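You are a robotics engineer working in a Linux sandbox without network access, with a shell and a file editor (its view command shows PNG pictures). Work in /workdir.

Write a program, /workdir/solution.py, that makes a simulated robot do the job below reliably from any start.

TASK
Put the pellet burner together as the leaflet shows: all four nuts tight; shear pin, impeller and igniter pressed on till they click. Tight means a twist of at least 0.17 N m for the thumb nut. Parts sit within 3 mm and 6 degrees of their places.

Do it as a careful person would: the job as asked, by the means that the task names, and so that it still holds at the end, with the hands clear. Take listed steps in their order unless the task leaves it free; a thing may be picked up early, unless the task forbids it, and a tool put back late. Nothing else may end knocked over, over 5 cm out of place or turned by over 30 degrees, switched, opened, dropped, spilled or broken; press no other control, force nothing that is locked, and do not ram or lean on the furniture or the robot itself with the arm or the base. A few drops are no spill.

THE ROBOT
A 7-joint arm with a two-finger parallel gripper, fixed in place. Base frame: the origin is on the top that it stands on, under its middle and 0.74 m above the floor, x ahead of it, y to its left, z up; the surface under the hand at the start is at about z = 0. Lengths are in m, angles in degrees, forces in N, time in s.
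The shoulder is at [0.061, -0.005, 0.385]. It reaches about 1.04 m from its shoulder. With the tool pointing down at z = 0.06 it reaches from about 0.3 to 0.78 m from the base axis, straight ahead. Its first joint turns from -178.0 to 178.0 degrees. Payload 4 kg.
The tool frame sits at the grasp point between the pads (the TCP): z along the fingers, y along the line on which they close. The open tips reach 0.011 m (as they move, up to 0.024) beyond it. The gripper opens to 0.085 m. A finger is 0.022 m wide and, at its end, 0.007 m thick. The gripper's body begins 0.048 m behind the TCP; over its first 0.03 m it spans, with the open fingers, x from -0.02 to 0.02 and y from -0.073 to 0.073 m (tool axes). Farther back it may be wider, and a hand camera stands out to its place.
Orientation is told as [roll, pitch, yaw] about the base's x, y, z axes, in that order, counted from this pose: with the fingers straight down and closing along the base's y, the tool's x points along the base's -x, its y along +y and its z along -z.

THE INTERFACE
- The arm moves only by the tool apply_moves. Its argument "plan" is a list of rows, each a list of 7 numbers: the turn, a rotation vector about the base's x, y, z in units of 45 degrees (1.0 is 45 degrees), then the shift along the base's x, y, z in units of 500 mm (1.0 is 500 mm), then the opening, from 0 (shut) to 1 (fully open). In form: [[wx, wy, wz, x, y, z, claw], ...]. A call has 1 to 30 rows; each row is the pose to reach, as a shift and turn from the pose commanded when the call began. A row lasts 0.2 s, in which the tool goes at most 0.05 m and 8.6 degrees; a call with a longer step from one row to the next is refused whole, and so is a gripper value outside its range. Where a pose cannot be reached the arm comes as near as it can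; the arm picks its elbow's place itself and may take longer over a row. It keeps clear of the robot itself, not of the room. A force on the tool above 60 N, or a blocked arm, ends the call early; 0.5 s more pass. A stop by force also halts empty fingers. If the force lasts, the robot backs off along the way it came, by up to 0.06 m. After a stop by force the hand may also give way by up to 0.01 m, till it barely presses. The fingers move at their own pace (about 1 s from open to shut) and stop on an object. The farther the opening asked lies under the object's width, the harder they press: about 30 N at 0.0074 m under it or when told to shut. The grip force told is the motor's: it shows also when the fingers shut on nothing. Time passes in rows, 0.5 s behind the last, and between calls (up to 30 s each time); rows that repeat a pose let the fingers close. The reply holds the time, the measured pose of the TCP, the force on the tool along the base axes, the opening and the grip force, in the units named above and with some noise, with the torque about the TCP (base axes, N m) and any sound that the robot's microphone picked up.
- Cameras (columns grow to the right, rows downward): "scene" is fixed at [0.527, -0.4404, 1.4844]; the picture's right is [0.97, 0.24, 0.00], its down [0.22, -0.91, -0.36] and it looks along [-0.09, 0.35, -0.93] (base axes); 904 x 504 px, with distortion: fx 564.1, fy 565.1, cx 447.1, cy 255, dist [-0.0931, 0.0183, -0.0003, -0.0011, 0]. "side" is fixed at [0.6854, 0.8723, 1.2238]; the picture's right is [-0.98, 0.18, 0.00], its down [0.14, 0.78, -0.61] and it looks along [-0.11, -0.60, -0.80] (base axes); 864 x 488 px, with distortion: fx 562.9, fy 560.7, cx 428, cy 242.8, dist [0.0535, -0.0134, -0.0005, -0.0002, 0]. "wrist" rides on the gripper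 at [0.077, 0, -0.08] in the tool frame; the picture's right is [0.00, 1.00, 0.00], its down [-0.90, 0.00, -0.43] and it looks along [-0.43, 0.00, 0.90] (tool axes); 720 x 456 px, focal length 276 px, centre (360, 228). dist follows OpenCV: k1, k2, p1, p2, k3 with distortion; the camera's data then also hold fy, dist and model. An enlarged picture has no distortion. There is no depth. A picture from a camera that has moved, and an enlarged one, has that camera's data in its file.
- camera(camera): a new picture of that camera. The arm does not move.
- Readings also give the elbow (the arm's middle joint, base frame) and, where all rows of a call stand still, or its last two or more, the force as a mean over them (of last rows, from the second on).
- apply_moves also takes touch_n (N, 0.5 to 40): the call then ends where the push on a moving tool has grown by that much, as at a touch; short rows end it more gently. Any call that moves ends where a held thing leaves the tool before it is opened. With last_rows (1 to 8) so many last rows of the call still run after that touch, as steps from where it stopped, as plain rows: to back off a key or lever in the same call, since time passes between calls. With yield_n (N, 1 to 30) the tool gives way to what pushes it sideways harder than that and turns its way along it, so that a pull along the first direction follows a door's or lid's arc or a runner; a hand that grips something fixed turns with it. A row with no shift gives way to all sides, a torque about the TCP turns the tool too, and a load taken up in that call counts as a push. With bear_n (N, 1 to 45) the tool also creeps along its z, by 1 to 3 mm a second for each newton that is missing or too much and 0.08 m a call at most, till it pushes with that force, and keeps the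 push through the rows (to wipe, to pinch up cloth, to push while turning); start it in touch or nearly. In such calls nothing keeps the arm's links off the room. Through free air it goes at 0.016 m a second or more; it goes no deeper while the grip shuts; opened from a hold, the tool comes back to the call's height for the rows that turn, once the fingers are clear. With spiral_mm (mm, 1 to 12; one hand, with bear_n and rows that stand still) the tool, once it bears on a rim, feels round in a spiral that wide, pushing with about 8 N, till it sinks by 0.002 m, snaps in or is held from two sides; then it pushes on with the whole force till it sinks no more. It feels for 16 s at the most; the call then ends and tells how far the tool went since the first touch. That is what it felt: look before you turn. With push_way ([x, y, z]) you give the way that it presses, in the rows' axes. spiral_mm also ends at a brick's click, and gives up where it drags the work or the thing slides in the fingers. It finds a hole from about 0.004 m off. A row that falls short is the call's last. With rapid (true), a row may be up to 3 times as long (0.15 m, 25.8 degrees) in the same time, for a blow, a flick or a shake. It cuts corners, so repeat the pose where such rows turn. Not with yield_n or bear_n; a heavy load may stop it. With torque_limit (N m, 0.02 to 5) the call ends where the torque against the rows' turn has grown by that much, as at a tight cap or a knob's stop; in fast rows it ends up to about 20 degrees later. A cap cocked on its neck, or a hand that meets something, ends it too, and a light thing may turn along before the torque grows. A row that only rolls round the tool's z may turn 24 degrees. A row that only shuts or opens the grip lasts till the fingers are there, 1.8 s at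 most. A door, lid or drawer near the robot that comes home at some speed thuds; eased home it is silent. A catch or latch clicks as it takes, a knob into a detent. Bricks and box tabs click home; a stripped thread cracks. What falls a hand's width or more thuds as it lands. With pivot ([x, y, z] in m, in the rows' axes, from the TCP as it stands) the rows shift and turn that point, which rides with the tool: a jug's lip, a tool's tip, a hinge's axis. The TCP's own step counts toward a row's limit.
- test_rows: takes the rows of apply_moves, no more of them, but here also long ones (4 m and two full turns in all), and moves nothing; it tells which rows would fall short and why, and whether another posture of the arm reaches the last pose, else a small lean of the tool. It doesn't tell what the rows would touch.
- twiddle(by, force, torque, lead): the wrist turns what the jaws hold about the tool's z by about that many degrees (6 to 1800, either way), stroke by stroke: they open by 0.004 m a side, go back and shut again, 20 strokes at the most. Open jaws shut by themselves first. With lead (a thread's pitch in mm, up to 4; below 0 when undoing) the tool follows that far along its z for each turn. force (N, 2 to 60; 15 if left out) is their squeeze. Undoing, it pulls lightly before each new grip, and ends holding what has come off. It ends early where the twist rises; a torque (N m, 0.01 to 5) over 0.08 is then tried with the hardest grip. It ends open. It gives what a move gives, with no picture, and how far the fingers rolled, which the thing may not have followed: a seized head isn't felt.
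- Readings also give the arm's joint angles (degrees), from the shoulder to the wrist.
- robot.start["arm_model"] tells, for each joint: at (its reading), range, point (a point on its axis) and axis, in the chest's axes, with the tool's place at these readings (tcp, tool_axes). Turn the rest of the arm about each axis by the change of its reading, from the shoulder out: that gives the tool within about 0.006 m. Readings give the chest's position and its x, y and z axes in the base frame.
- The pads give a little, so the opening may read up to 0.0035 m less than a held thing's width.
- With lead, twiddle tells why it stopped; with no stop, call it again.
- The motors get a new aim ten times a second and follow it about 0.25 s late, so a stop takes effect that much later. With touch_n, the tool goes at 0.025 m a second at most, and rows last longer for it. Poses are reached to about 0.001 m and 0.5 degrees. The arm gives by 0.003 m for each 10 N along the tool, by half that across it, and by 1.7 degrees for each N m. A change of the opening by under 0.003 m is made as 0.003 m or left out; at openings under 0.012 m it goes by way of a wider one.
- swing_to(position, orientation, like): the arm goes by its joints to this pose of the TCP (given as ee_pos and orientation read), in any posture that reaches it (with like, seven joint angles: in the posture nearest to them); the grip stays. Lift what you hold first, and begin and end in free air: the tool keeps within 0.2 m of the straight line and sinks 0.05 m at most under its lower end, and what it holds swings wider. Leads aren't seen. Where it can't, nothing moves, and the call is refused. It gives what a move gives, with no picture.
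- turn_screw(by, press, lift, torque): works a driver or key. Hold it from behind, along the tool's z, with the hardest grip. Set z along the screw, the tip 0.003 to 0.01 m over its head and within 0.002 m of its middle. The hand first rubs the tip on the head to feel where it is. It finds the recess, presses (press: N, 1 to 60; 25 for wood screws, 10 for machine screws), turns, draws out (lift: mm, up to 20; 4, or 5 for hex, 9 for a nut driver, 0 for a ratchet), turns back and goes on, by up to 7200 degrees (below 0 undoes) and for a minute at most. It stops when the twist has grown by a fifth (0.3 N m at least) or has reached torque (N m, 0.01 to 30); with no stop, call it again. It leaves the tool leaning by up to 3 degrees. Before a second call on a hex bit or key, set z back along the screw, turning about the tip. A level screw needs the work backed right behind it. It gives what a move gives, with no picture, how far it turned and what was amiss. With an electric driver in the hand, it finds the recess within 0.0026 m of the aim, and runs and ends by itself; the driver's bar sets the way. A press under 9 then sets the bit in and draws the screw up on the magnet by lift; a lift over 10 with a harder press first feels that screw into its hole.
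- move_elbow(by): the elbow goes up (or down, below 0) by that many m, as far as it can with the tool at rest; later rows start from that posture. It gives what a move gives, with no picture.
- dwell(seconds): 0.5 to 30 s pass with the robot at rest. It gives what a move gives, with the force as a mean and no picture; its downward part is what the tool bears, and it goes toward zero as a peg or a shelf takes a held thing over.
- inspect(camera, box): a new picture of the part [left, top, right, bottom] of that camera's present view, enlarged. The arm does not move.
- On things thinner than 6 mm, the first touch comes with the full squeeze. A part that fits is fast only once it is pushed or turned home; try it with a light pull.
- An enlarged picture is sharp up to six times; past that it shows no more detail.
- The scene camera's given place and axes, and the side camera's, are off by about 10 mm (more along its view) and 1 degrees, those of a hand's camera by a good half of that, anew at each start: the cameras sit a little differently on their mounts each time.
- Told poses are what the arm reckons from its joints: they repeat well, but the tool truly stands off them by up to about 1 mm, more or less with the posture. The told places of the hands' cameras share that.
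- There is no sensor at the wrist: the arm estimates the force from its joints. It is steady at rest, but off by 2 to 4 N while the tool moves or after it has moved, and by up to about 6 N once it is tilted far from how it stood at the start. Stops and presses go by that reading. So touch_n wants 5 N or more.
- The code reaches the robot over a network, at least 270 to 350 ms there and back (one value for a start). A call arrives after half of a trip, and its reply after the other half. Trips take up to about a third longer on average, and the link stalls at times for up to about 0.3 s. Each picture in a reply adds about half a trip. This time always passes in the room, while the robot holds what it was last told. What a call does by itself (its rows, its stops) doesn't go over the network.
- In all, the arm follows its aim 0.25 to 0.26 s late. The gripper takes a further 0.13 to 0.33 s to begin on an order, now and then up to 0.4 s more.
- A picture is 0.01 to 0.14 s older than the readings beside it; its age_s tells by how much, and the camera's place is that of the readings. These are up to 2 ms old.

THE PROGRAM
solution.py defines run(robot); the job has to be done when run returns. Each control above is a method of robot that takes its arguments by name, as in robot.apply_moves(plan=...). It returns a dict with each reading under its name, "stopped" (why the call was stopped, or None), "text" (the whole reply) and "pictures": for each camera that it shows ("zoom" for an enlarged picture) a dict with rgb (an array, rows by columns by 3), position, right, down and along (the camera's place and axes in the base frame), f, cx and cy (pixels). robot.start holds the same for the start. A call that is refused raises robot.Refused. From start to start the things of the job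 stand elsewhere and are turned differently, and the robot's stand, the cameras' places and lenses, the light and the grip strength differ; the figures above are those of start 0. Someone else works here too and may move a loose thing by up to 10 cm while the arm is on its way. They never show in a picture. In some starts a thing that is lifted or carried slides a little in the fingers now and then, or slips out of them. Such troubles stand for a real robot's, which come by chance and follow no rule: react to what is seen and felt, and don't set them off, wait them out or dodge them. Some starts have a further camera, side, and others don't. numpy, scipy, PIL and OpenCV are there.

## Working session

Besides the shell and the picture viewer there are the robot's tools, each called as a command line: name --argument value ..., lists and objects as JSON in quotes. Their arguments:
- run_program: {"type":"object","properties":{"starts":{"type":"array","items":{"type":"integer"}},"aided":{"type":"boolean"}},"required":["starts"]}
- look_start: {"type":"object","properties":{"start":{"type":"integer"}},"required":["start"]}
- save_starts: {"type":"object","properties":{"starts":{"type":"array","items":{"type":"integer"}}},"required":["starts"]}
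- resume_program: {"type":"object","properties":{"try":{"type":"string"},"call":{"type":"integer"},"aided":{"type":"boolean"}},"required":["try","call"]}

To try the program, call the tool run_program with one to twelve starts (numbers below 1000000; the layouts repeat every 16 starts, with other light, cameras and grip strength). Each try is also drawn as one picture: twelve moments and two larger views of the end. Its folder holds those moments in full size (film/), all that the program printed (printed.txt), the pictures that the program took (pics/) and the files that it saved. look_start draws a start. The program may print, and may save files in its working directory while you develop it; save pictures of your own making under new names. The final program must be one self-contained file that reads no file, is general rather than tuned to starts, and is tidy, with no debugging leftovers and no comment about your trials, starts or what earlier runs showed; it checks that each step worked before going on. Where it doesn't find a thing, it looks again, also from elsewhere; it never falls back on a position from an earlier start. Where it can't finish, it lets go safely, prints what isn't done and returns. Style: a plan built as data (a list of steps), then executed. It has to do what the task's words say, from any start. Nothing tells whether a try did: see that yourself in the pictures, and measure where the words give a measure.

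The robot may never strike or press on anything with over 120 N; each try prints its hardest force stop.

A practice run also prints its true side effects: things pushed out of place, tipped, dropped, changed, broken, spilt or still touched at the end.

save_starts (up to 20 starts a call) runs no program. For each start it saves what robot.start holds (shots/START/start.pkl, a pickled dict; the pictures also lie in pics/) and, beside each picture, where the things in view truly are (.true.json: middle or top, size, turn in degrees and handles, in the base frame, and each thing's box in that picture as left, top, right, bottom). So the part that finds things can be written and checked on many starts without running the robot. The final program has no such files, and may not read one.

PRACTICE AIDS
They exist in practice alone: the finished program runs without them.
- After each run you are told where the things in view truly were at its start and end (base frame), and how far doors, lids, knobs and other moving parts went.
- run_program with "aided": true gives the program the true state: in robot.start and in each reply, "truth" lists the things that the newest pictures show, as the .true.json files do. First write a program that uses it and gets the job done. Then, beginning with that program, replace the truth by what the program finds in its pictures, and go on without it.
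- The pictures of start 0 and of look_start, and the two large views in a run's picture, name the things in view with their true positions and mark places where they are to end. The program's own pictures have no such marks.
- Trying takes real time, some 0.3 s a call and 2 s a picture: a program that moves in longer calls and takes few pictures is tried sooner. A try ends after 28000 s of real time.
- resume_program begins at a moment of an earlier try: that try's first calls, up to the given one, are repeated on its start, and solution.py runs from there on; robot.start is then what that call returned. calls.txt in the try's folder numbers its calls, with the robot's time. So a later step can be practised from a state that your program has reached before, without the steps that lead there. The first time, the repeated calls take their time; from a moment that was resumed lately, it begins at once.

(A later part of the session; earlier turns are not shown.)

```bash
cd /workdir; cat src/i_fitter.py
```

```text
# ---------------------------------------------------------------- taking and fitting parts

TOUCH = 6.0                # N
PRESSES = (22, 31, 40)     # N, tried in turn on a part that has to click
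CLICKS = ('click', 'snap')
HOVER = 8.0                # mm between a carried part and its seat's entry while it is lined up
TIGHT = 0.27               # N m
PITCH = 1.0                # mm
NUDGES = ((0, 0), (1, 0), (-1, 0), (0, 1), (0, -1), (0, 0), (1.8, 0), (-1.8, 0))     # mm aside, for tries at a seat


@dataclass
class Release:
    """How a part is let go: its turn in the seat, how many mm above it, and the opening."""
    turn: np.ndarray
    drop: float
    opening: float


class Fitter:
    """Carries out one step of the plan.  After a Trouble, fit goes on from wherever the part then is."""

    def __init__(self, scout, step):
        self.scout, self.hand, self.step, self.fitted = scout, scout.hand, step, None
        self.parkings = self.entries = self.fastenings = self.troubles = 0
        self.nudges = itertools.cycle(NUDGES)

    @property
    def bench(self):
        return self.hand.bench

    def fit(self):
        step = self.step
        waiting = [thing for thing in self.bench.named(step.part) if self.in_place(thing, step.tight)]
        if waiting and not self.hand.load and self.fastenings < 2:
            thing = waiting[0]
        else:
            self.take()
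            thing, self.fastenings = self.put_in(), 0
        if not self.clicked():
            self.check(thing, step.tight)
            if step.fasten:
                self.fastenings += 1
                getattr(self, step.fasten)(thing)
        thing.pose = shifted(self.seated_like(thing), (thing.pose - self.seat())[:3, 3] * [1, 1, 0])
        self.fitted, thing.seated = thing, inverse(self.bench.chassis) @ thing.pose

    def reopen(self):
        """Has the step gone through again: its part is looked at, and fitted anew if it has left its place."""
        self.fitted.seated, self.fitted = None, None

    # ---- the seat

    def seat(self):
        hosts = self.bench.named(self.step.host, fitted=True)
        host = hosts[0].pose if hosts else self.bench.chassis
        return pose(host[:3, 3], yaw=yaw_of(host)) @ self.step.seat

    def mouth(self):
        """The seat, moved sideways under the hole of the step's guide."""
        guides, seat = self.bench.named(self.step.guide, fitted=True), self.seat()
        return shifted(seat, (guides[0].pose - seat)[:3, 3] * [1, 1, 0]) if guides else seat

    def seated_like(self, thing):
        """The pose in the seat that is headed as the thing is now."""
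        seat = min((self.seat() @ alike for alike in thing.kind.alike), key=lambda T: angle_between(T, thing.pose))
        return turned(seat, turn_of(thing.pose @ inverse(seat)) * UP, seat[:3, 3])

    def height_of(self, thing):
        """How many mm the thing stands over its seat."""
        return (thing.pose - self.seat())[2, 3] / MM

    def in_place(self, thing, too_high):
        miss = (thing.pose - self.seat())[:3, 3] / MM
        miss[2] -= np.clip(miss[2], 0, too_high)
        seats = [self.seated_like(thing)] if thing.kind.period <= 60 else [self.seat() @ alike for alike in thing.kind.alike]
        return np.linalg.norm(miss) < 2.6 and min(angle_between(T, thing.pose) for T in seats) < (8 if too_high else 5)

    def sight_seat(self, views):
        """Measures the chassis and the parts that the seat is on from here."""
        bench = self.bench
        others = [thing.body for thing in bench.things]
        bench.place_chassis(refine(CHASSIS, bench.chassis, views, spread(2, 2, 1, 0.02, 0.02, 0.3), (3, 2, 1.2, 0.8, 0.8), others))
        for host in bench.named(self.step.host, fitted=True) + bench.named(self.step.guide, fitted=True):
            host.pose = refine(*host.body, views, spread(0.7, 0.7, 0.2, 0.1, 0.1, 1), (2, 1.2, 0.8, 0.6), bench.bodies([host]))

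    def check(self, thing, too_high):
        """Makes sure, by looking from here and if need be from elsewhere, that a part which has been let go is in place."""
        hand, model, guess = self.hand, thing.kind.model, self.seated_like(thing)
        lifts, others = np.arange(-2, 12, 0.7)[:, None] * MM * UP, self.bench.bodies([thing])
        for attempt in range(3):
            thing.pose = guess
            if attempt:
                hand.travel(hand.viewpoint(thing.middle, 0.22, attempt))
            view = hand.look(thing.corners, 0.012)
            scores = scan(model, guess, lifts, view, MM, model.radius / 25, others) - 8 * abs(lifts[:, 2] - 0.6 * too_high * MM)
            thing.pose = refine(model, shifted(guess, lifts[scores.argmax()]), [view], spread(0.7, 0.7, 1.5, 1, 1, 2),
                                (2.5, 1.8, 1.2, 0.8, 0.8), others)
            thing.score = match(model, thing.pose, [view], others)[0] / thing.kind.usual
            if thing.score > LIKELY and self.in_place(thing, too_high):
                return
        self.scout.follow_up(thing)
        raise Trouble(f'the {thing.kind.name} does not sit in its place')

    # ---- choosing a hold

    def hidden(self, thing, tool):
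        """Whether other parts would stand between the camera and the way into the seat."""
        entry = self.step.entry * MM * UP
        eye = apply(shifted(tool, entry + HOVER * MM * UP), WRIST_CAMERA[:3, 3])
        mouth = self.seat()[None, :3, 3] + entry + 3 * MM * UP
        return any(model.hides(apply(inverse(T), eye), apply(inverse(T), mouth))[0] for model, T in self.bench.bodies([thing]))

    def release_for(self, thing, hold, known):
        """The cost of fitting a thing that is held so, and how to let go of it; known keeps what was worked out."""
        seat, drops, best = self.seat(), self.step.drops, (np.inf, None)
        for drop, alike in itertools.product(drops, thing.kind.alike):
            tool, fall = shifted(seat, drop * MM * UP) @ alike @ hold.tool, 2 * drop / max(4, *drops)
            if fall < best[0] and -tool[2, 2] > STEEPEST:
                key = (tuple(np.round(tool[:3] * [300, 300, 300, 3000]).ravel()), hold.width)
                if key not in known:
                    cost, opening = set_cost(self.bench, thing, tool, hold.width)
                    known[key] = cost + 1.5 * (np.isfinite(cost) and self.hidden(thing, tool)), opening
                cost, opening = known[key]
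                if cost + fall < best[0]:
                    best = (cost + fall, Release(alike, drop, opening))
        return best

    def release(self):
        """How to let go of the load in its seat; None if it cannot be fitted as it is held."""
        return self.release_for(self.hand.load, self.hand.hold(), {})[1]

    def choose(self):
        """The part for this step, a hold on it and the opening to come with.  If no hold lets it be fitted well,
        the hold is one with which it can be laid down better.  None if there is no hold at all."""
        known, things = {}, self.bench.named(self.step.part)

        def to_seat(option):
            later = self.release_for(*option, known)[0]
            cost, opening = pick_cost(self.bench, *option) if np.isfinite(later) else (np.inf, None)
            return cost + later, opening

        def to_table(option):
            later = best_rest(option[0].kind, option[1])[0]
            cost, opening = pick_cost(self.bench, *option) if np.isfinite(later) else (np.inf, None)
            return cost + later, opening

        best = None
        for rolled in (False, True):
            if best is None or best[0] > 6:
                options = [(hold.cost, (thing, hold)) for thing in things for hold in possible_holds(thing, rolled)]
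                best = cheapest(options, to_seat, best)
                best = cheapest([(cost + 7 + 5 * self.parkings, option) for cost, option in options], to_table, best)
        return best and (*best[1], best[2])

    def fitting_holds(self, thing):
        """Some of the best holds with which the thing, lying as it does, could be fitted."""
        known, holds = {}, sorted(possible_holds(thing, False), key=lambda hold: hold.cost)
        good = (hold for hold in holds if self.release_for(thing, hold, known)[0] < 5)
        return list(itertools.islice(good, 0, 72 if thing.kind.period <= 60 else 12, 6 if thing.kind.period <= 60 else 1))

    # ---- taking

    def take(self):
        """Ends with the part in the hand, held so that it can be fitted."""
        hand = self.hand
        if hand.load and hand.holds() and self.entries < 2 and self.release() and hand.lift_off():
            return
        for _ in range(5):
            self.free_hand()
            if not self.bench.named(self.step.part):
                self.scout.survey(fallen=True)
            choice = self.choose()
            thing = self.bench.named(self.step.part)[0]
            if choice:
                self.fetch(*choice)
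                if self.release():
                    return
            elif not self.scout.visit(thing, self.troubles):
                self.scout.find_again(thing)
            elif self.choose() is None:
                self.push_clear(thing)
        raise Trouble(f'the {self.step.part} cannot be held so that it fits')

    def reach_in(self, hover, tool):
        hand = self.hand
        hand.go([hover, between(hover, tool, 0.25)])
        if not hand.follow([tool], step=0.005, touch_n=TOUCH):
            hand.go([hover])
            self.scout.look_round(tool[:3, 3])
            raise Trouble('the fingers met something on their way')

    def fetch(self, thing, hold, opening):
        hand, name = self.hand, thing.kind.name
        hand.travel(hover_over(thing, thing.pose @ hold.coming))
        hand.grip(opening)
        if self.scout.refit(thing, hand.look(thing.corners, 0.03), 12 * MM) < LIKELY:
            self.scout.find_again(thing)
            raise Trouble(f'the {name} was not where it had been')
        cost, opening = pick_cost(self.bench, thing, hold, 0.2 * MM)
        if not np.isfinite(cost):
            raise Trouble(f'the {name} needs another hold')
        if abs(opening - hand.opening) > MM:
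            hand.grip(opening)
        tool = thing.pose @ hold.coming
        hover = hover_over(thing, tool)
        self.reach_in(hover, tool)
        miss = (inverse(hand.tool) @ tool)[:3, 3] * [1, 0, 1]
        hand.load_width, hand.told, self.entries = hold.width, '', 0
        hand.grip(0.0)
        if not hand.holds():
            hand.grip(opening)
            hand.go([hover])
            raise Trouble(f'the fingers did not close on the {name}')
        hand.load, hand.in_hand = thing, pose(miss) @ inverse(hold.tool)
        self.scout.in_stand.discard(name)
        if not hand.lift_off():
            raise Trouble(f'the {name} did not come up')
        self.gauge(hand.look(thing.corners, 0.015))

    def push_clear(self, thing):
        """Pushes a thing that cannot be held where it lies to a freer place."""
        hand = self.hand
        tool, shift = best_push(self.bench, thing)
        hand.travel(backed(tool, 0.08))
        hand.grip(0.0)
        self.reach_in(backed(tool, 0.08), tool)
        hand.follow([shifted(tool, shift)], step=0.005, touch_n=SNAG)
        thing.pose = shifted(thing.pose, (hand.tool - tool)[:3, 3] * [1, 1, 0] - 0.006 * unit(shift))
        back = shifted(hand.aim, -0.006 * unit(shift))
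        hand.go([back, backed(back, 0.08)])
        hand.grip(0.06)
        self.scout.follow_up(thing)

    def gauge(self, view):
        """Measures how the load lies in the fingers, where it may have slid."""
        hand, load = self.hand, self.hand.load
        model, axes, guess = load.kind.model, view.tool[:3, :3], view.tool @ hand.in_hand
        pads = apply(inverse(guess), view.tool[:3, 3] + 0.015 * axes[:, 2])
        shifts, slid = grid(0.012, 0, 0.012, step=MM) @ axes.T, guess
        for axis, angles in ((1, (5, 10, 16)), (0, (3, 6, 12, 18)), (2, (3, 6))):
            trials = []
            for angle in (0, *angles, *np.negative(angles)):
                T = turned(slid, angle * axes[:, axis], apply(slid, pads))
                scores = scan(model, T, shifts, view, MM, model.radius / 25, ()) - 4 * np.linalg.norm(shifts, axis=1)
                trials.append((scores.max() - abs(angle) / 400, shifted(T, shifts[scores.argmax()])))
            slid = max(trials, key=lambda trial: trial[0])[1]
        others = self.bench.bodies([load])
        fits = [refine(model, T, [view], stray, (2.5, 1.8, 1.2, 0.8, 0.6, 0.6), others, axes, pivot=pads)
                for T, stray in ((guess, spread(1, 0.5, 0.4, 0.7, 1.2, 1)), (slid, spread(4, 1, 4, 2, 6, 2)))]
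        scores = [match(model, T, [view], others)[0] / load.kind.usual for T in fits]
        best = int(scores[1] > scores[0] + 0.08)
        if scores[best] < 0.4:
            raise Trouble(f'the {load.kind.name} is not seen in the fingers')
        hand.in_hand, load.pose = inverse(view.tool) @ fits[best], fits[best]

    # ---- letting go

    def sink(self, by, force=TOUCH):
        """Lowers the load by that many mm, or until it bears."""
        hand = self.hand
        hand.follow([shifted(hand.aim, -by * MM * UP)], step=0.003, touch_n=force)
        if not hand.holds():
            raise Trouble(f'the {hand.load.kind.name} has left the fingers')

    def let_go(self, opening, back=0.02):
        hand, thing = self.hand, self.hand.load
        hand.load = None
        hand.grip(opening)
        hand.go([backed(hand.aim, back)], step=0.015)
        return thing

    def lay_aside(self):
        """Lays the load on a free place of the table, as nearly upright as its hold allows."""
        hand, load, hold = self.hand, self.hand.load, self.hand.hold()
        _, rest, stays = best_rest(load.kind, hold)
        if rest is None:
            rest = shifted(load.pose, -load.middle * [1, 1, 0] - load.corners[:, 2].min() * UP)
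        load.pose = pose(load.middle * [1, 1, 0]) @ rest
        place, opening = parking_place(self.bench, load, hold, rest, self.fitting_holds(load) if stays else [])
        hand.travel(shifted(place, 0.025 * UP) @ hold.tool)
        self.sink(28)
        self.parkings += 1
        self.scout.follow_up(self.let_go(opening, 0.05))

    def free_hand(self):
        """Gets rid of what the hand still holds, or finds what it has lost."""
        hand = self.hand
        if hand.load and hand.holds() and hand.lift_off():
            self.lay_aside()
        elif hand.load:
            self.scout.follow_up(self.let_go(min(hand.load_width + 0.01, FULL_OPENING), 0.04))

    # ---- putting in

    def line_up(self):
        """Brings the load over the mouth of its seat, and tells how to let go of it."""
        hand, load = self.hand, self.hand.load
        for _ in range(4):
            release = self.release()
            if release is None:
                raise Trouble(f'the {load.kind.name} cannot be fitted as it is held')
            above = at_mm(0, 0, self.step.entry + HOVER) @ release.turn
            hand.travel(self.mouth() @ above @ inverse(hand.in_hand), touch_n=TOUCH + 3)
            close = hand.look(np.vstack([load.corners, load.corners - HOVER * MM * UP]), 0.008)
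            self.gauge(close)
            self.sight_seat([close, hand.look()])
            wanted = self.mouth() @ above
            if apart(wanted, load.pose) < 2.5 * MM and angle_between(wanted, load.pose) < 2.5:
                return release
        raise Trouble(f'the {load.kind.name} does not come into line')

    def enter(self, release):
        """Lowers the load through the mouth into its seat; False if it is held up on the way."""
        hand, step, load = self.hand, self.step, self.hand.load
        nudge = pose(yaw=yaw_of(hand.tool @ WRIST_CAMERA) + 90)[:3, :2] @ next(self.nudges) * MM
        above = at_mm(0, 0, max(step.entry, release.drop) + 2.5) @ release.turn
        tool = shifted(self.mouth() @ above, nudge) @ inverse(hand.in_hand)
        hand.go([tool])
        hand.settle(tool)
        if step.guide:
            self.sink(self.height_of(load) - step.entry + 7, step.push)
            if self.height_of(load) > step.entry - 2.5:
                return False
            hand.go([shifted(hand.aim, 0.7 * (self.seat() - self.mouth())[:3, 3])])
        self.sink(self.height_of(load) - (release.drop or -2.5), step.push)
        return self.height_of(load) <= release.drop + step.tight + 2

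    def put_in(self):
        """Lowers the load into its seat, pushes it home if it is one that clicks, and lets go of it."""
        hand, step = self.hand, self.step
        self.entries += 1
        for _ in range(4):
            release = self.line_up()
            if self.enter(release):
                if step.fasten == 'press_home':
                    self.push_down(shifted(hand.aim, -self.height_of(hand.load) * MM * UP))
                return self.let_go(release.opening)
            hand.go([shifted(hand.aim, (step.entry + HOVER - self.height_of(hand.load)) * MM * UP)], step=0.01)
        raise Trouble(f'the {step.part} does not go in')

    # ---- making fast

    def clicked(self):
        return self.step.fasten == 'press_home' and self.hand.was_told(*CLICKS)

    def push_down(self, home):
        """Pushes, harder each time, until there is a click; with the part home, the tool is at that pose."""
        hand = self.hand
        for force in PRESSES:
            if not self.clicked():
                if hand.follow([shifted(home, -(3 + 0.55 * force) * MM * UP)], step=0.0015, touch_n=force):
                    hand.follow([hand.tool])

    def press_home(self, thing):
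        """Presses on the part's top with the shut fingers until it clicks."""
        hand, bench, down = self.hand, self.bench, -self.height_of(thing) * MM * UP
        poses = fingertip_poses(bench, apply(thing.pose, thing.kind.model.high * UP))
        best = cheapest([(cost + angle_between(T, hand.aim) / 200, T) for cost, T in poses],
                        lambda T: (0 if bench.hand_gap(shifted(T, down), 0, [thing]) > 3 * MM else np.inf, None))
        if best is None:
            raise Trouble(f'there is no room to press the {thing.kind.name}')
        tool = best[1]
        hand.go([backed(hand.aim, 0.015)])
        hand.travel(shifted(tool, 0.008 * UP))
        hand.grip(0.0)
        self.push_down(shifted(tool, down))
        hand.go([shifted(tool, 0.015 * UP)])
        hand.grip(0.035)
        if not self.clicked():
            raise Trouble(f'the {thing.kind.name} does not click')

    def screw_down(self, nut):
        """Turns the nut down its stud, stroke by stroke, until two strokes in a row end at the full twist."""
        hand, stroke = self.hand, best_stroke(self.bench, nut)
        opening, plain = nut.kind.grips[0].width * MM + STROKE_PLAY, tool_tilt(stroke[0]) < 1
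        height, sunk, stops = self.height_of(nut), 0.0, 0
        hand.travel(backed(stroke[0], 0.03))
        hand.grip(opening)
        self.reach_in(backed(stroke[0], 0.03), stroke[0])
        while stops < 2 and sunk < height + 3:
            poses = [shifted(T, -min(sunk, height + 0.5) * MM * UP) for T in stroke]
            if angle_between(hand.aim, poses[0]) > 2:
                hand.go(poses[round(angle_between(hand.aim, poses[0]) / STROKE_STEP)::-1])
            hand.grip(0.0)
            pace = 4 if sunk > height - 1.2 else 22 if plain else 8
            path = [hand.aim @ inverse(poses[0]) @ T for T in poses[1:]]
            whole = hand.follow(path, angle=pace, torque_limit=TIGHT)
            turned_by = angle_between(hand.tool, poses[0])
            stops = 0 if whole else stops + 1 if turned_by < 40 else 1
            sunk += PITCH * turned_by / 360
            hand.grip(opening)
        hand.go([backed(hand.aim, 0.025)])
        nut.pose = shifted(nut.pose, -min(sunk, height) * MM * UP)
        if stops < 2:
            raise Trouble('the nut does not come tight')
        if sunk < height - 1.5:
            self.check(nut, 0)
```

```bash
cd /workdir; cat src/j_plan.py; cat src/a_head.py; cat src/c_z*.py
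```

```text
# ---------------------------------------------------------------- the plan

@dataclass
class Step:
    part: str
    seat: np.ndarray        # on the host, or else on the chassis
    entry: float            # mm over the seat at which the part first meets something
    host: str = None
    guide: str = None       # a part whose hole it passes on its way to the seat
    covers: tuple = ()      # the parts that it keeps in their places
    fasten: str = None      # the method of Fitter that makes it fast
    tight: float = 0.0      # mm over the seat at which it may stand until then
    drops: tuple = (0,)     # mm over the seat at which it may be let go
    push: float = TOUCH     # N with which it is lowered into the seat


PLAN = [
    Step('fan', at_mm(*FAN_AT, 0), 46),
    Step('pot', at_mm(*POT_AT, -45), 45),
    Step('guard', at_mm(*FAN_AT, 25), 21, covers=('fan',)),
    *(Step('nut', at_mm(*at, 33), 13, covers=('guard',), fasten='screw_down', tight=6.5) for at in FAN_STUDS),
    *(Step('nut', at_mm(*at, 3), 14.2, covers=('pot',), fasten='screw_down', tight=6.5) for at in POT_STUDS),
    Step('bearing', at_mm(-63.7, AXIS, 0), 7),
    Step('motor', at_mm(-145.6, AXIS, 0), 16.1),
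    Step('auger', at_mm(43.1, 0, 18.4), 17, 'motor', covers=('bearing', 'motor'), drops=(0, 4, 6, 8, 10, 12, 14)),
    Step('pin', at_mm(43.1, 0, 6.5), 17.8, 'motor', 'auger', covers=('auger',), fasten='press_home', tight=6.5, push=9),
    Step('impeller', at_mm(0, 6, 62.5), 12.1, 'motor', fasten='press_home', tight=3),
    Step('cover', at_mm(12, AXIS, 0), 32),
    Step('igniter', at_mm(*IGNITER_AT, -48), 48, fasten='press_home', tight=8),
    Step('spreader', at_mm(0, 0, 50.8), 8.5, 'pot'),
    Step('funnel', at_mm(-34.2, 0, 39), 8, 'cover', covers=('cover',)),
]
ATTEMPTS = 14


def left_to_do(fitters):
    return [fitter for fitter in fitters if not fitter.fitted]


def review(fitters):
    """Reopens the steps whose parts nothing keeps in place, as these may have been knocked since."""
    done = [fitter for fitter in fitters if fitter.fitted]
    covered = {part for fitter in done for part in fitter.step.covers}
    for fitter in done:
        if not fitter.step.fasten and fitter.step.part not in covered:
            fitter.reopen()


def carry_out(hand, fitters):
    while left_to_do(fitters):
        fitter = left_to_do(fitters)[0]
        try:
            if hand.load and not hand.holds():
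                fitter.free_hand()
                review(fitters)
            else:
                fitter.fit()
        except Trouble as trouble:
            print(f'{fitter.step.part}: {trouble}')
            fitter.troubles += 1
            if fitter.troubles >= ATTEMPTS:
                raise Trouble(f'the {fitter.step.part} could not be fitted')


def withdraw(hand, fitter):
    """Lays down what is held and takes the hand up and clear."""
    with contextlib.suppress(Trouble):
        if hand.load and hand.holds():
            fitter.free_hand()
    with contextlib.suppress(Trouble):
        if hand.load and hand.holds():
            fitter.sink(hand.load.corners[:, 2].min() / MM + 3)
    with contextlib.suppress(Trouble):
        if hand.load:
            fitter.let_go(min(hand.load_width + 0.01, FULL_OPENING))
        hand.go([raised(hand.aim, hand.aim[2, 3] + 0.06), hand.kinematics.within_reach(raised(hand.aim, 0.3))])


def run(robot):
    hand = Hand(robot)
    scout = Scout(hand)
    fitters = [Fitter(scout, step) for step in PLAN]
    try:
        scout.set_up()
        scout.survey()
        carry_out(hand, fitters)
        review(fitters)
        carry_out(hand, fitters)
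        print('The burner is put together.')
    except Trouble as trouble:
        print(f'Stopped, as {trouble}. Not fitted: {", ".join(fitter.step.part for fitter in left_to_do(fitters))}.')
    withdraw(hand, (left_to_do(fitters) or fitters)[0])
"""Assembles the pellet burner as its leaflet shows.

Every part is found by fitting an edge model to wrist-camera pictures, picked up, measured again in the
fingers, lined up with its seat and set down by touch.  Lengths are in m (models in mm), angles in degrees.
"""
import contextlib
import functools
import itertools
from dataclasses import dataclass

import cv2
import numpy as np
from scipy.optimize import least_squares
from scipy.spatial import ConvexHull
from scipy.spatial.transform import Rotation

MM = 0.001
UP = np.array([0.0, 0.0, 1.0])


# ---------------------------------------------------------------- poses

def unit(v):
    v = np.asarray(v, float)
    return v / np.maximum(np.linalg.norm(v, axis=-1, keepdims=True), 1e-12)


def turn(vector):
    """Rotation matrix of a rotation vector in degrees."""
    return cv2.Rodrigues(np.radians(np.asarray(vector, float)))[0]


def turn_of(matrix):
    """Rotation vector in degrees of a rotation matrix (or of a pose)."""
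    return Rotation.from_matrix(matrix[:3, :3]).as_rotvec(degrees=True)


def pose(place=(0, 0, 0), rotation=None, yaw=0.0):
    T = np.eye(4)
    T[:3, :3] = turn([0, 0, yaw]) if rotation is None else rotation
    T[:3, 3] = place
    return T


def inverse(T):
    return pose(-T[:3, :3].T @ T[:3, 3], T[:3, :3].T)


def apply(T, points):
    return np.asarray(points, float) @ T[:3, :3].T + T[:3, 3]


def shifted(T, by):
    return pose(T[:3, 3] + by, T[:3, :3])


def turned(T, vector, about):
    return pose(about, turn(vector)) @ shifted(T, -about)


def yaw_of(T):
    return np.degrees(np.arctan2(T[1, 0], T[0, 0]))


def tilt_of(T):
    return np.degrees(np.arccos(np.clip(T[2, 2], -1, 1)))


def wrap(angle, period=360.0):
    return (angle + period / 2) % period - period / 2


def heading(angle):
    return np.array([np.cos(np.radians(angle)), np.sin(np.radians(angle)), 0.0])


def apart(A, B):
    """Distance between the origins of two poses."""
    return float(np.linalg.norm(A[:3, 3] - B[:3, 3]))


def angle_between(A, B):
    return float(np.linalg.norm(turn_of(B @ inverse(A))))


# ---------------------------------------------------------------- kinds of things and how to hold them

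ANY_WAY, SQUARE, ALONG_X, ALONG_Y = tuple(range(0, 360, 10)), (0, 90, 180, 270), (0, 180), (90, 270)


@dataclass
class Grip:
    """Pads that close to width along one of the headings, on centre, their tips depth below it (mm, part's frame)."""
    width: float
    centre: tuple
    depth: float
    headings: tuple
    cost: float = 0.0
    slides: tuple = (0,)           # other places for the pads along the faces
    roll: int = 18                 # how far the hand may come leaning over one finger
    lean: int = 180                # how far it may lean about the line between the pads
    span: float = 0.0              # how much of the part's length the pads have to cover
    frames: tuple = (np.eye(4),)   # the places on the part at which all this holds


def auger_grips():
    """By its square end, or across two flights wherever they are uppermost."""
    along_flight = tuple(pose([angle / 15 * MM, 0, 0], turn([angle, 0, 0])) for angle in range(-270, 90, 5))
    faces = (np.eye(4), pose(rotation=turn([90, 0, 0])))
    return (Grip(12, (19, 0, 0), 4, ALONG_Y, slides=(0, -3, 3, -6, 6), roll=6, span=20, frames=faces),
            Grip(26, (95, 0, 10.4), 3.6, (22, 202), 1, roll=6, lean=0, frames=along_flight))


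@dataclass(eq=False)
class Kind:
    name: str
    model: Model
    colour: str
    period: int            # the turn after which it looks and fits the same; 0 if it is round
    usual: float           # how well a clear picture of it matches
    balance: tuple = ()    # its centre of mass, in mm
    grips: tuple = ()
    count: int = 1
    rolls: bool = False    # whether it may lie rolled about its length, and fits upside down too

    def alike(self):
        """The turns with which it sits in its place as well."""
        yaws = ANY_WAY if self.period <= 60 else range(0, 360, self.period)
        return [pose(yaw=yaw) for yaw in yaws] + [pose(rotation=turn([180, 0, 0]))] * self.rolls

    def rests(self):
        """The poses in which it can lie on a level surface, from upright to upside down."""
        if not self.grips:
            return [np.eye(4)]
        if self.rolls:
            return [pose(-self.model.wire[:, 2].min() * UP, turn([roll, 0, 0])) for roll in (0, 30, -30, 60, -60, 90)]
        points, rests = self.model.wire, {}
        for normal in np.unique(ConvexHull(points).equations[:, :3].round(3), axis=0):
            tilt, side = np.degrees([np.arccos(np.clip(-normal[2], -1, 1)), np.arctan2(normal[1], normal[0])])
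            T = pose(rotation=turn([0, tilt, 0])) @ pose(yaw=-side * (1 < tilt < 179))
            lying, (x, y, _) = apply(T, points) / MM, apply(T, self.balance)
            foot = cv2.convexHull(np.float32(lying[lying[:, 2] < lying[:, 2].min() + 0.4, :2]))
            if cv2.pointPolygonTest(foot, (x, y), True) > -1 and cv2.arcLength(foot, True) > 20:
                T = T if self.period else pose(rotation=turn([0, tilt, 0]))
                key = round(tilt / 12), round(wrap(side + 1, self.period or 1) / 25) * (6 < tilt < 174)
                rests.setdefault(key, []).append((cv2.contourArea(foot), shifted(T, -lying[:, 2].min() * MM * UP)))
        return [max(rests[key], key=lambda rest: rest[0])[1] for key in sorted(rests)]


KINDS = {kind.name: kind for kind in (
    Kind('fan', fan_model(), 'dark', 90, 0.72, (0, 0, 12), (Grip(60, (0, 0, 16), 8, SQUARE, slides=(0, -17, 17)),)),
    Kind('pot', pot_model(), 'dark', 180, 0.8, (0, 0, 28), (Grip(62.2, (0, 0, 54.5), 6.5, ANY_WAY, roll=12),)),
    Kind('guard', guard_model(), 'blue', 90, 0.75, (0, 0, 4), (Grip(60, (0, 0, 5), 3, SQUARE, slides=(0, -21, 21), roll=0),)),
    Kind('nut', nut_model(), 'yellow', 0, 0.8, (0, 0, 15),
         (Grip(24.7, (0, 0, 17.4), 8, ANY_WAY), Grip(13.2, (0, 0, 5), 5, ANY_WAY, 1, roll=0)), count=4),
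    Kind('bearing', bearing_model(), 'white', 180, 0.7, (0, 0, 12),
         (Grip(11.8, (0, 0, 17), 7.5, ALONG_X, 0.3), Grip(30, (0, 0, 19), 8.5, ALONG_Y))),
    Kind('motor', motor_model(), 'grey', 360, 0.76, (2, 0, 25),
         (Grip(49.4, (0, 0, 29), 10, ALONG_Y), Grip(42.8, (0, 0, 32), 6.5, ALONG_X, 0.5))),
    Kind('auger', auger_model(), 'steel', 360, 0.62, (88, 0, 0), auger_grips(), rolls=True),
    Kind('impeller', impeller_model(), 'white', 60, 0.74, (0, 0, 8),
         (Grip(16.2, (0, 0, 16), 5.8, ANY_WAY, roll=6), Grip(52.6, (0, 0, 4.3), 5, tuple(range(0, 360, 60)), 4, roll=0))),
    Kind('pin', pin_model(), 'red', 0, 0.82, (0, 0, 23.5),
         (Grip(18, (0, 0, 25.5), 4.5, ANY_WAY, roll=6), Grip(4.8, (0, 0, 8), 7, ANY_WAY, 1, roll=0))),
    Kind('igniter', igniter_model(), 'white', 0, 0.8, (0, 0, 47), (Grip(17.2, (0, 0, 62), 9, ANY_WAY, roll=6),)),
    Kind('cover', cover_model(), 'red', 360, 0.88, (0, 0, 27),
         (Grip(48.8, (0, 0, 30), 10, ALONG_Y, slides=(0, -15, 15, -30, 30, -45, 45)),
          Grip(31.8, (-34.2, 0, 44), 3.7, ALONG_X, 1.5, roll=6))),
    Kind('spreader', spreader_model(), 'steel', 0, 0.72, (0, 0, 22),
         (Grip(54.8, (0, 0, 37), 8, ANY_WAY, roll=12), Grip(62.4, (0, 0, 10), 6, ANY_WAY, 3, roll=0))),
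    Kind('funnel', funnel_model(), 'grey', 90, 0.8, (0, 0, 28),
         (Grip(52.2, (0, 0, 39), 8, SQUARE, slides=(0, -12, 12)), Grip(23.5, (0, 0, 4), 4, SQUARE, 2, roll=0))),
    Kind('stand', block_model(), 'wood', 360, 0.8),
    Kind('rest', rest_model(), 'wood', 360, 0.6),
    Kind('mug', mug_model(), 'yellow', 0, 0.7))}


def filled_stand(names):
    """The wooden stand as it looks with these parts in it."""
    parts = [piece.moved(IN_STAND[name]) for name in names for piece in KINDS[name].model.pieces]
    return Model(KINDS['stand'].model.pieces + parts)
```

```bash
cd /workdir; cat src/e_arm.py src/g_hand.py
```

```text
# ---------------------------------------------------------------- the arm

FINGERS_DOWN = np.diag([-1.0, 1.0, -1.0])
FULL_OPENING = 0.085
WRIST_LENGTH, UPPER_ARM, FOREARM, ARM_RADIUS = 0.3095, 0.4208, 0.3144, 0.055
NEAREST, FARTHEST = 0.244, 0.731      # from the shoulder to the wrist


class Trouble(Exception):
    """Something did not go as meant; the step is taken up anew."""


def steep(room):
    """A cost that rises as room shrinks from 1 to 0, so that plans keep some of it for what comes out differently."""
    return 8 * max(0.0, 1 - room) if room > 0 else np.inf


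class Kinematics:
    """The arm with its elbow up."""

    def __init__(self, start):
        model, chest = start['arm_model'], np.array(start['chest position'])
        self.at = np.array(model['at'])
        self.points, self.axes = np.array(model['point']) + chest, unit(model['axis'])
        self.tool = pose(np.array(model['tcp']) + chest, Rotation.from_matrix(np.array(model['tool_axes']).T).as_matrix())
        self.shoulder = np.r_[self.points[0, :2], self.points[1, 2]]

    def forward(self, joints):
        """The tool's pose, and a point on each joint's axis with its direction."""
        R, t, points, axes = np.eye(3), np.zeros(3), np.zeros((7, 3)), np.zeros((7, 3))
        for j in range(7):
            points[j], axes[j] = R @ self.points[j] + t, R @ self.axes[j]
            R = R @ turn(self.axes[j] * (joints[j] - self.at[j]))
            t = points[j] - R @ self.points[j]
        return pose(t, R) @ self.tool, points, axes

    def bearing(self, point):
        return np.degrees(np.arctan2(point[1] - self.shoulder[1], point[0] - self.shoulder[0]))

    def stretch(self, T):
        """Distance from the shoulder to the wrist."""
        return np.linalg.norm(T[:3, 3] - WRIST_LENGTH * T[:3, 2] - self.shoulder)

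    def posture(self, T):
        """Joint angles for this tool pose, or for the nearest one within reach; the joints' ranges are not heeded."""
        wrist = T[:3, 3] - WRIST_LENGTH * T[:3, 2]
        a, b, d = UPPER_ARM, FOREARM, np.clip(self.stretch(T), 0.2, 0.73)
        lean = np.arccos(unit(wrist - self.shoulder)[2]) - np.arccos((a * a + d * d - b * b) / (2 * a * d))
        elbow = np.pi - np.arccos((a * a + b * b - d * d) / (2 * a * b))
        joints = np.array([self.bearing(wrist), np.degrees(lean), 0, np.degrees(elbow), 0, 0, 0])
        M = self.forward(joints)[0][:3, :3].T @ T[:3, :3]
        joints[4:] = -np.degrees([np.arctan2(-M[1, 2], -M[0, 2]), -np.arccos(np.clip(M[2, 2], -1, 1)),
                                  np.arctan2(-M[2, 1], M[2, 0])])
        return joints

    def strain(self, T):
        """How near this tool pose takes the arm to its limits: 0 at ease, inf beyond them."""
        d = self.stretch(T)
        if not NEAREST < d < FARTHEST:
            return np.inf
        q = np.abs(self.posture(T))
        rooms = [(d - NEAREST) / 0.006, (FARTHEST - d) / 0.005, (150 - q[0]) / 3, (100 - q[4]) / 4, (q[5] - 3) / 2,
                 (113 - q[5]) / 3, (170 - q[6]) / 5]
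        excess = [(0.2635 - d) / 0.01, (d - 0.697) / 0.018, (q[4] - 45) / 40, (13 - q[5]) / 6, (q[6] - 115) / 32]
        return steep(min(rooms)) + q[6] / 400 + (np.maximum(excess, 0) ** 2).sum()

    def lift_strain(self, T):
        """The strain at this pose and on the way straight up from it."""
        below = self.shoulder[2] - (T[2, 3] - WRIST_LENGTH * T[2, 2])
        return max(self.strain(T), self.strain(shifted(T, np.clip(below, 0, 0.1) * UP)))

    def way(self, A, B):
        """Tool poses from A to B as all joints turn evenly."""
        first, last = self.posture(A), self.posture(B)
        count = int(np.abs((last - first) / [3, 3, 3, 3, 8, 8, 12]).max()) + 2
        return [A, *(self.forward(joints)[0] for joints in np.linspace(first, last, count)[1:-1]), B]

    def within_reach(self, T):
        """The pose moved in or out until the arm reaches it."""
        outward = heading(self.bearing(T[:3, 3] - WRIST_LENGTH * T[:3, 2]))
        for _ in range(40):
            d = self.stretch(T)
            T = shifted(T, outward * 0.005 * (int(d < NEAREST + 0.004) - int(d > FARTHEST - 0.004)))
        return T


def hand_pose(place, camera_side, lean=0.0):
    """The tool at place, fingers down, its camera on the side of that heading, the fingers leaning towards it."""
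    return pose(place, turn([0, 0, camera_side + 180]) @ turn([0, lean, 0]) @ FINGERS_DOWN)


def between(A, B, share):
    return pose(A[:3, 3] + share * (B[:3, 3] - A[:3, 3]), turn(share * turn_of(B @ inverse(A))) @ A[:3, :3])


def strides(path, step, angle):
    """Poses along a path, evenly spaced so that no stride is longer than step or angle."""
    costs = [max(apart(A, B) / step, angle_between(A, B) / angle, 1e-6) for A, B in zip(path, path[1:])]
    ends = np.cumsum(costs)
    marks = np.linspace(0, ends[-1], int(np.ceil(ends[-1])) + 1)[1:]
    legs = np.minimum(np.searchsorted(ends, marks), len(costs) - 1)
    return [between(path[k], path[k + 1], 1 - (ends[k] - mark) / costs[k]) for k, mark in zip(legs, marks)]


class Arm:
    """Moves and readings, in the frame of the wrist camera's told poses."""

    def __init__(self, robot):
        self.robot, self.kinematics = robot, Kinematics(robot.start)
        self.mount, self.offset, self.opening = np.eye(4), np.zeros(3), robot.start['grip_width']
        self.told = ''
        self.note(robot.start)

    def note(self, reply):
        rotation = Rotation.from_euler('xyz', reply['orientation'], degrees=True).as_matrix() @ FINGERS_DOWN
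        self.aim = self.tool = pose(np.array(reply['ee_pos']) + self.offset, rotation)
        self.reply, self.stopped, self.joints = reply, reply['stopped'], np.array(reply['joint angles'])
        self.width, self.force = reply['grip_width'], np.array(reply['force'])
        self.told += reply['text'].lower()
        return reply

    def was_told(self, *words):
        """Whether a reply has held one of these words since told was last emptied."""
        return any(word in self.told for word in words)

    def call(self, control, **arguments):
        try:
            return self.note(getattr(self.robot, control)(**arguments))
        except self.robot.Refused as refusal:
            raise Trouble(f'{control} was refused: {refusal}')

    def send(self, poses, **options):
        """One call through these poses.  The commanded pose is not told, so it is kept track of as aim."""
        share = float(np.clip(self.opening / FULL_OPENING, 0, 1))
        turns = [turn_of(T @ inverse(self.aim)) for T in poses]
        rows = [[*map(float, w / 45), *map(float, (T[:3, 3] - self.aim[:3, 3]) / 0.5), share] for w, T in zip(turns, poses)]
        self.call('apply_moves', plan=rows, **options)
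        self.aimed_at(poses[-1])

    def aimed_at(self, T):
        if not self.stopped and np.linalg.norm(self.force) > 9:
            self.aim = T
        elif not self.stopped and apart(self.tool, T) < 3 * MM:
            self.aim = between(T, self.tool, 0.25)

    def follow(self, path, step=0.045, angle=8.0, **options):
        """Goes along the poses of a path; False if the move was stopped."""
        poses = strides([self.aim, *path], step, angle)
        while poses:
            turned = [angle_between(self.aim, T) > 160 for T in poses[:30]]
            count = turned.index(True) if any(turned) else len(turned)
            self.send(poses[:count], **options)
            if self.stopped:
                return False
            poses = strides([self.aim, *poses[count:]], step * 1.05, angle * 1.05) if poses[count:] else []
        return True

    def go(self, path, **options):
        if not self.follow(path, **options):
            raise Trouble(f'a move was stopped: {self.stopped}')

    def swing(self, T):
        """Goes by the joints, into the posture with the elbow up."""
        angles = Rotation.from_matrix(T[:3, :3] @ FINGERS_DOWN).as_euler('xyz', degrees=True)
        try:
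            self.note(self.robot.swing_to(position=(T[:3, 3] - self.offset).tolist(), orientation=angles.tolist(),
                                          like=self.kinematics.posture(T).tolist()))
        except self.robot.Refused:
            self.follow(self.kinematics.way(self.aim, T)[1:])
        if self.stopped:
            raise Trouble(f'a swing was stopped: {self.stopped}')

    def grip(self, opening):
        self.opening = opening
        self.send([self.aim])

    def view(self, picture):
        view = View(picture, self.mount, self.width)
        change = 0.3 * (view.tool[:3, 3] - self.tool[:3, 3])
        self.offset, self.tool, self.aim = self.offset + change, shifted(self.tool, change), shifted(self.aim, change)
        return view

    def enlarged(self, low, high):
        return self.robot.inspect(camera='wrist', box=[float(v) for v in (*low, *high)])['pictures']['zoom']

    def look(self, points=None, margin=0.0):
        """A wrist picture, enlarged round the given points if there are any."""
        if points is not None:
            camera = Camera(self.tool @ WRIST_CAMERA, self.mount, self.width)
            uv, room = camera.project(points), margin / np.maximum(camera.local(points)[:, 2:], 0.02) * WRIST_F
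            low, high = np.clip((uv - room).min(0), 0, WRIST_SIZE), np.clip((uv + room).max(0), 0, WRIST_SIZE)
            half = WRIST_SIZE / min(5.0, (WRIST_SIZE / np.maximum(high - low, 1)).min()) / 2
            if half[0] < 0.43 * WRIST_SIZE[0]:
                middle = np.clip((low + high) / 2, half, WRIST_SIZE - half)
                return self.view(self.enlarged(middle - half, middle + half))
        return self.view(self.robot.camera(camera='wrist')['pictures']['wrist'])

    def panorama(self):
        """The whole wrist picture at twice its size, put together from four enlargements."""
        half = WRIST_SIZE / 2
        tiles = [[self.enlarged(half * (x, y), half * (x + 1, y + 1)) for x in (0, 1)] for y in (0, 1)]
        return self.view({**tiles[0][0], 'rgb': np.vstack([np.hstack([tile['rgb'] for tile in row]) for row in tiles])})
# ---------------------------------------------------------------- moving among the things

LOOSE_HEIGHT = 0.105     # no loose thing is taller
TRAVEL_ROOM = 0.02
SNAG = 16.0              # N by which a lift may grow heavier


def raised(T, height):
    return shifted(T, max(0.0, height - T[2, 3]) * UP)


class Hand(Arm):
    """The arm with the bench round it and the thing that it carries (load, at in_hand in the tool's frame)."""

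    def __init__(self, robot):
        self.bench = self.load = self.in_hand = self.load_width = None
        super().__init__(robot)

    def note(self, reply):
        super().note(reply)
        if self.load:
            self.load.pose = self.tool @ self.in_hand
        return reply

    def holds(self):
        return self.reply['grip_force'] > 5 and -5 * MM < self.width - self.load_width < 9 * MM

    def hold(self):
        return Hold(None, inverse(self.in_hand), self.load_width)

    def room(self, tool):
        """How far the arm, the hand and its load stay from everything else with the tool there."""
        bench, load = self.bench, self.load
        gaps = [bench.hand_gap(tool, self.width, [load], TRAVEL_ROOM), bench.arm_gap(tool)]
        if load:
            gaps.append(gap(bounds(load.kind.model), tool @ self.in_hand, bench.obstacles([load]), TRAVEL_ROOM))
        return min(gaps)

    def hang(self, tool):
        """How far the hand and its load reach below the tool point."""
        points = (hand_boxes(self.width) * MM)[:, CORNER_PICKS].reshape(-1, 3)
        if self.load:
            points = np.vstack([points, apply(self.in_hand, self.load.kind.model.corners)])
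        return -(points @ tool[2, :3]).min()

    def route(self, goal):
        """The lowest way that passes over everything: poses to rise through, to swing through and to come down through."""
        kinematics, routes = self.kinematics, []
        heights = LOOSE_HEIGHT + max(self.hang(self.aim), self.hang(goal)) + np.array([0, 0.03, 0.06, 0.09, 0.13, 0.17, 0.22, 0.28])
        for outward, height in itertools.product((0, -0.12, 0.1, -0.25), heights):
            tops = [kinematics.within_reach(raised(T, height)) for T in (self.aim, goal)]
            ends = [kinematics.within_reach(shifted(T, outward * heading(kinematics.bearing(T[:3, 3])))) for T in tops]
            way = kinematics.way(*ends)
            aside = [T for top, end in zip(tops, ends) if outward for T in strides([end, top], 0.03, 90)]
            least = min(map(self.room, way + aside))
            if outward or min(T[2, 3] - self.hang(T) for T in way) < LOOSE_HEIGHT - 0.015:
                least = min(least, TRAVEL_ROOM / 2)
            legs = int(abs(kinematics.posture(way[-1])[0] - kinematics.posture(way[0])[0]) / 65) + 1
            swings = [way[k] for k in np.linspace(0, len(way) - 1, legs + 1).astype(int)[1:]]
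            routes.append((least, [tops[0], ends[0]], swings, tops[1]))
            if least >= (TRAVEL_ROOM / 2 if outward else TRAVEL_ROOM):
                break
        least, *legs = max(routes, key=lambda route: route[0])
        if least < 2 * MM:
            raise Trouble('there is no free way')
        return legs

    def travel(self, goal, **options):
        """Goes up, over and down to the goal; the options hold for the way down."""
        if np.linalg.norm((goal - self.aim)[:2, 3]) > 0.02 or angle_between(goal, self.aim) > 12:
            rise, swings, top = self.route(goal)
            if apart(rise[-1], self.aim) > 2 * MM:
                self.go([raised(self.aim, min(rise[0][2, 3], self.aim[2, 3] + 0.06)), *rise])
            for T in swings:
                self.swing(T)
            if apart(self.aim, goal) > 0.04:
                self.go([top, raised(goal, min(top[2, 3], goal[2, 3] + 0.035))])
        self.go([goal], **options)

    def lift_off(self):
        """Lifts the load clear of where it lies; from under the robot's plate it is drawn out sideways.
        False if it is caught on something."""
        if self.room(self.aim) >= TRAVEL_ROOM:
            return True
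        rises, model = [z * UP for z in np.arange(0.008, 0.11, 0.015)], self.load.kind.model
        path = [shifted(self.aim, rises[3])]

        def room(aside):
            poses = [shifted(self.aim, aside + rise) for rise in rises]
            reached = np.isfinite(self.kinematics.strain(poses[0]))
            return min(map(self.room, poses[1:])) + self.room(poses[0]) + self.room(between(self.aim, poses[0], 0.6)) + reached

        if min(gap(bounds(model), shifted(self.load.pose, rise), [(BASE, np.eye(4))], 0.01) for rise in rises) < 5 * MM:
            aside = max((length * heading(angle) for length in (0.03, 0.06) for angle in range(0, 360, 30)), key=room)
            path = [shifted(self.aim, shift) for shift in (rises[0], rises[0] + aside, rises[3] + aside)]
        return self.follow(path, step=0.005, touch_n=SNAG)

    def settle(self, T):
        """Takes out what the tool stands beside T."""
        for _ in range(3):
            miss = (T[:3, 3] - self.tool[:3, 3]) * [1, 1, 0]
            if np.linalg.norm(miss) > 0.4 * MM:
                self.go([shifted(self.aim, 0.55 * miss)])

    def viewpoint(self, place, distance, attempt=0):
        """A free tool pose whose camera looks at place from about that far; each attempt is from another side."""
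        options, bearing = [], self.kinematics.bearing(place)
        for side, lean, extra in itertools.product(range(-90, 91, 30), (25.5, 12, 0, 40), (0, 0.06, 0.13)):
            T = hand_pose([0, 0, 0], bearing + side, lean)
            camera = T @ WRIST_CAMERA
            wanted = shifted(T, place - (distance + extra) * camera[:3, 2] - camera[:3, 3])
            T = self.kinematics.within_reach(raised(wanted, LOOSE_HEIGHT + 0.03))
            cost = abs(side - (0, 60, -60)[attempt % 3]) / 90 + abs(lean - 25.5) / 30 + (extra + apart(T, wanted)) / 0.05
            options.append((cost + self.kinematics.strain(T), T))
        best = cheapest(options, lambda T: (0 if self.room(T) >= TRAVEL_ROOM else np.inf, None))
        if best is None:
            raise Trouble('there is nowhere to look from')
        return best[1]
```

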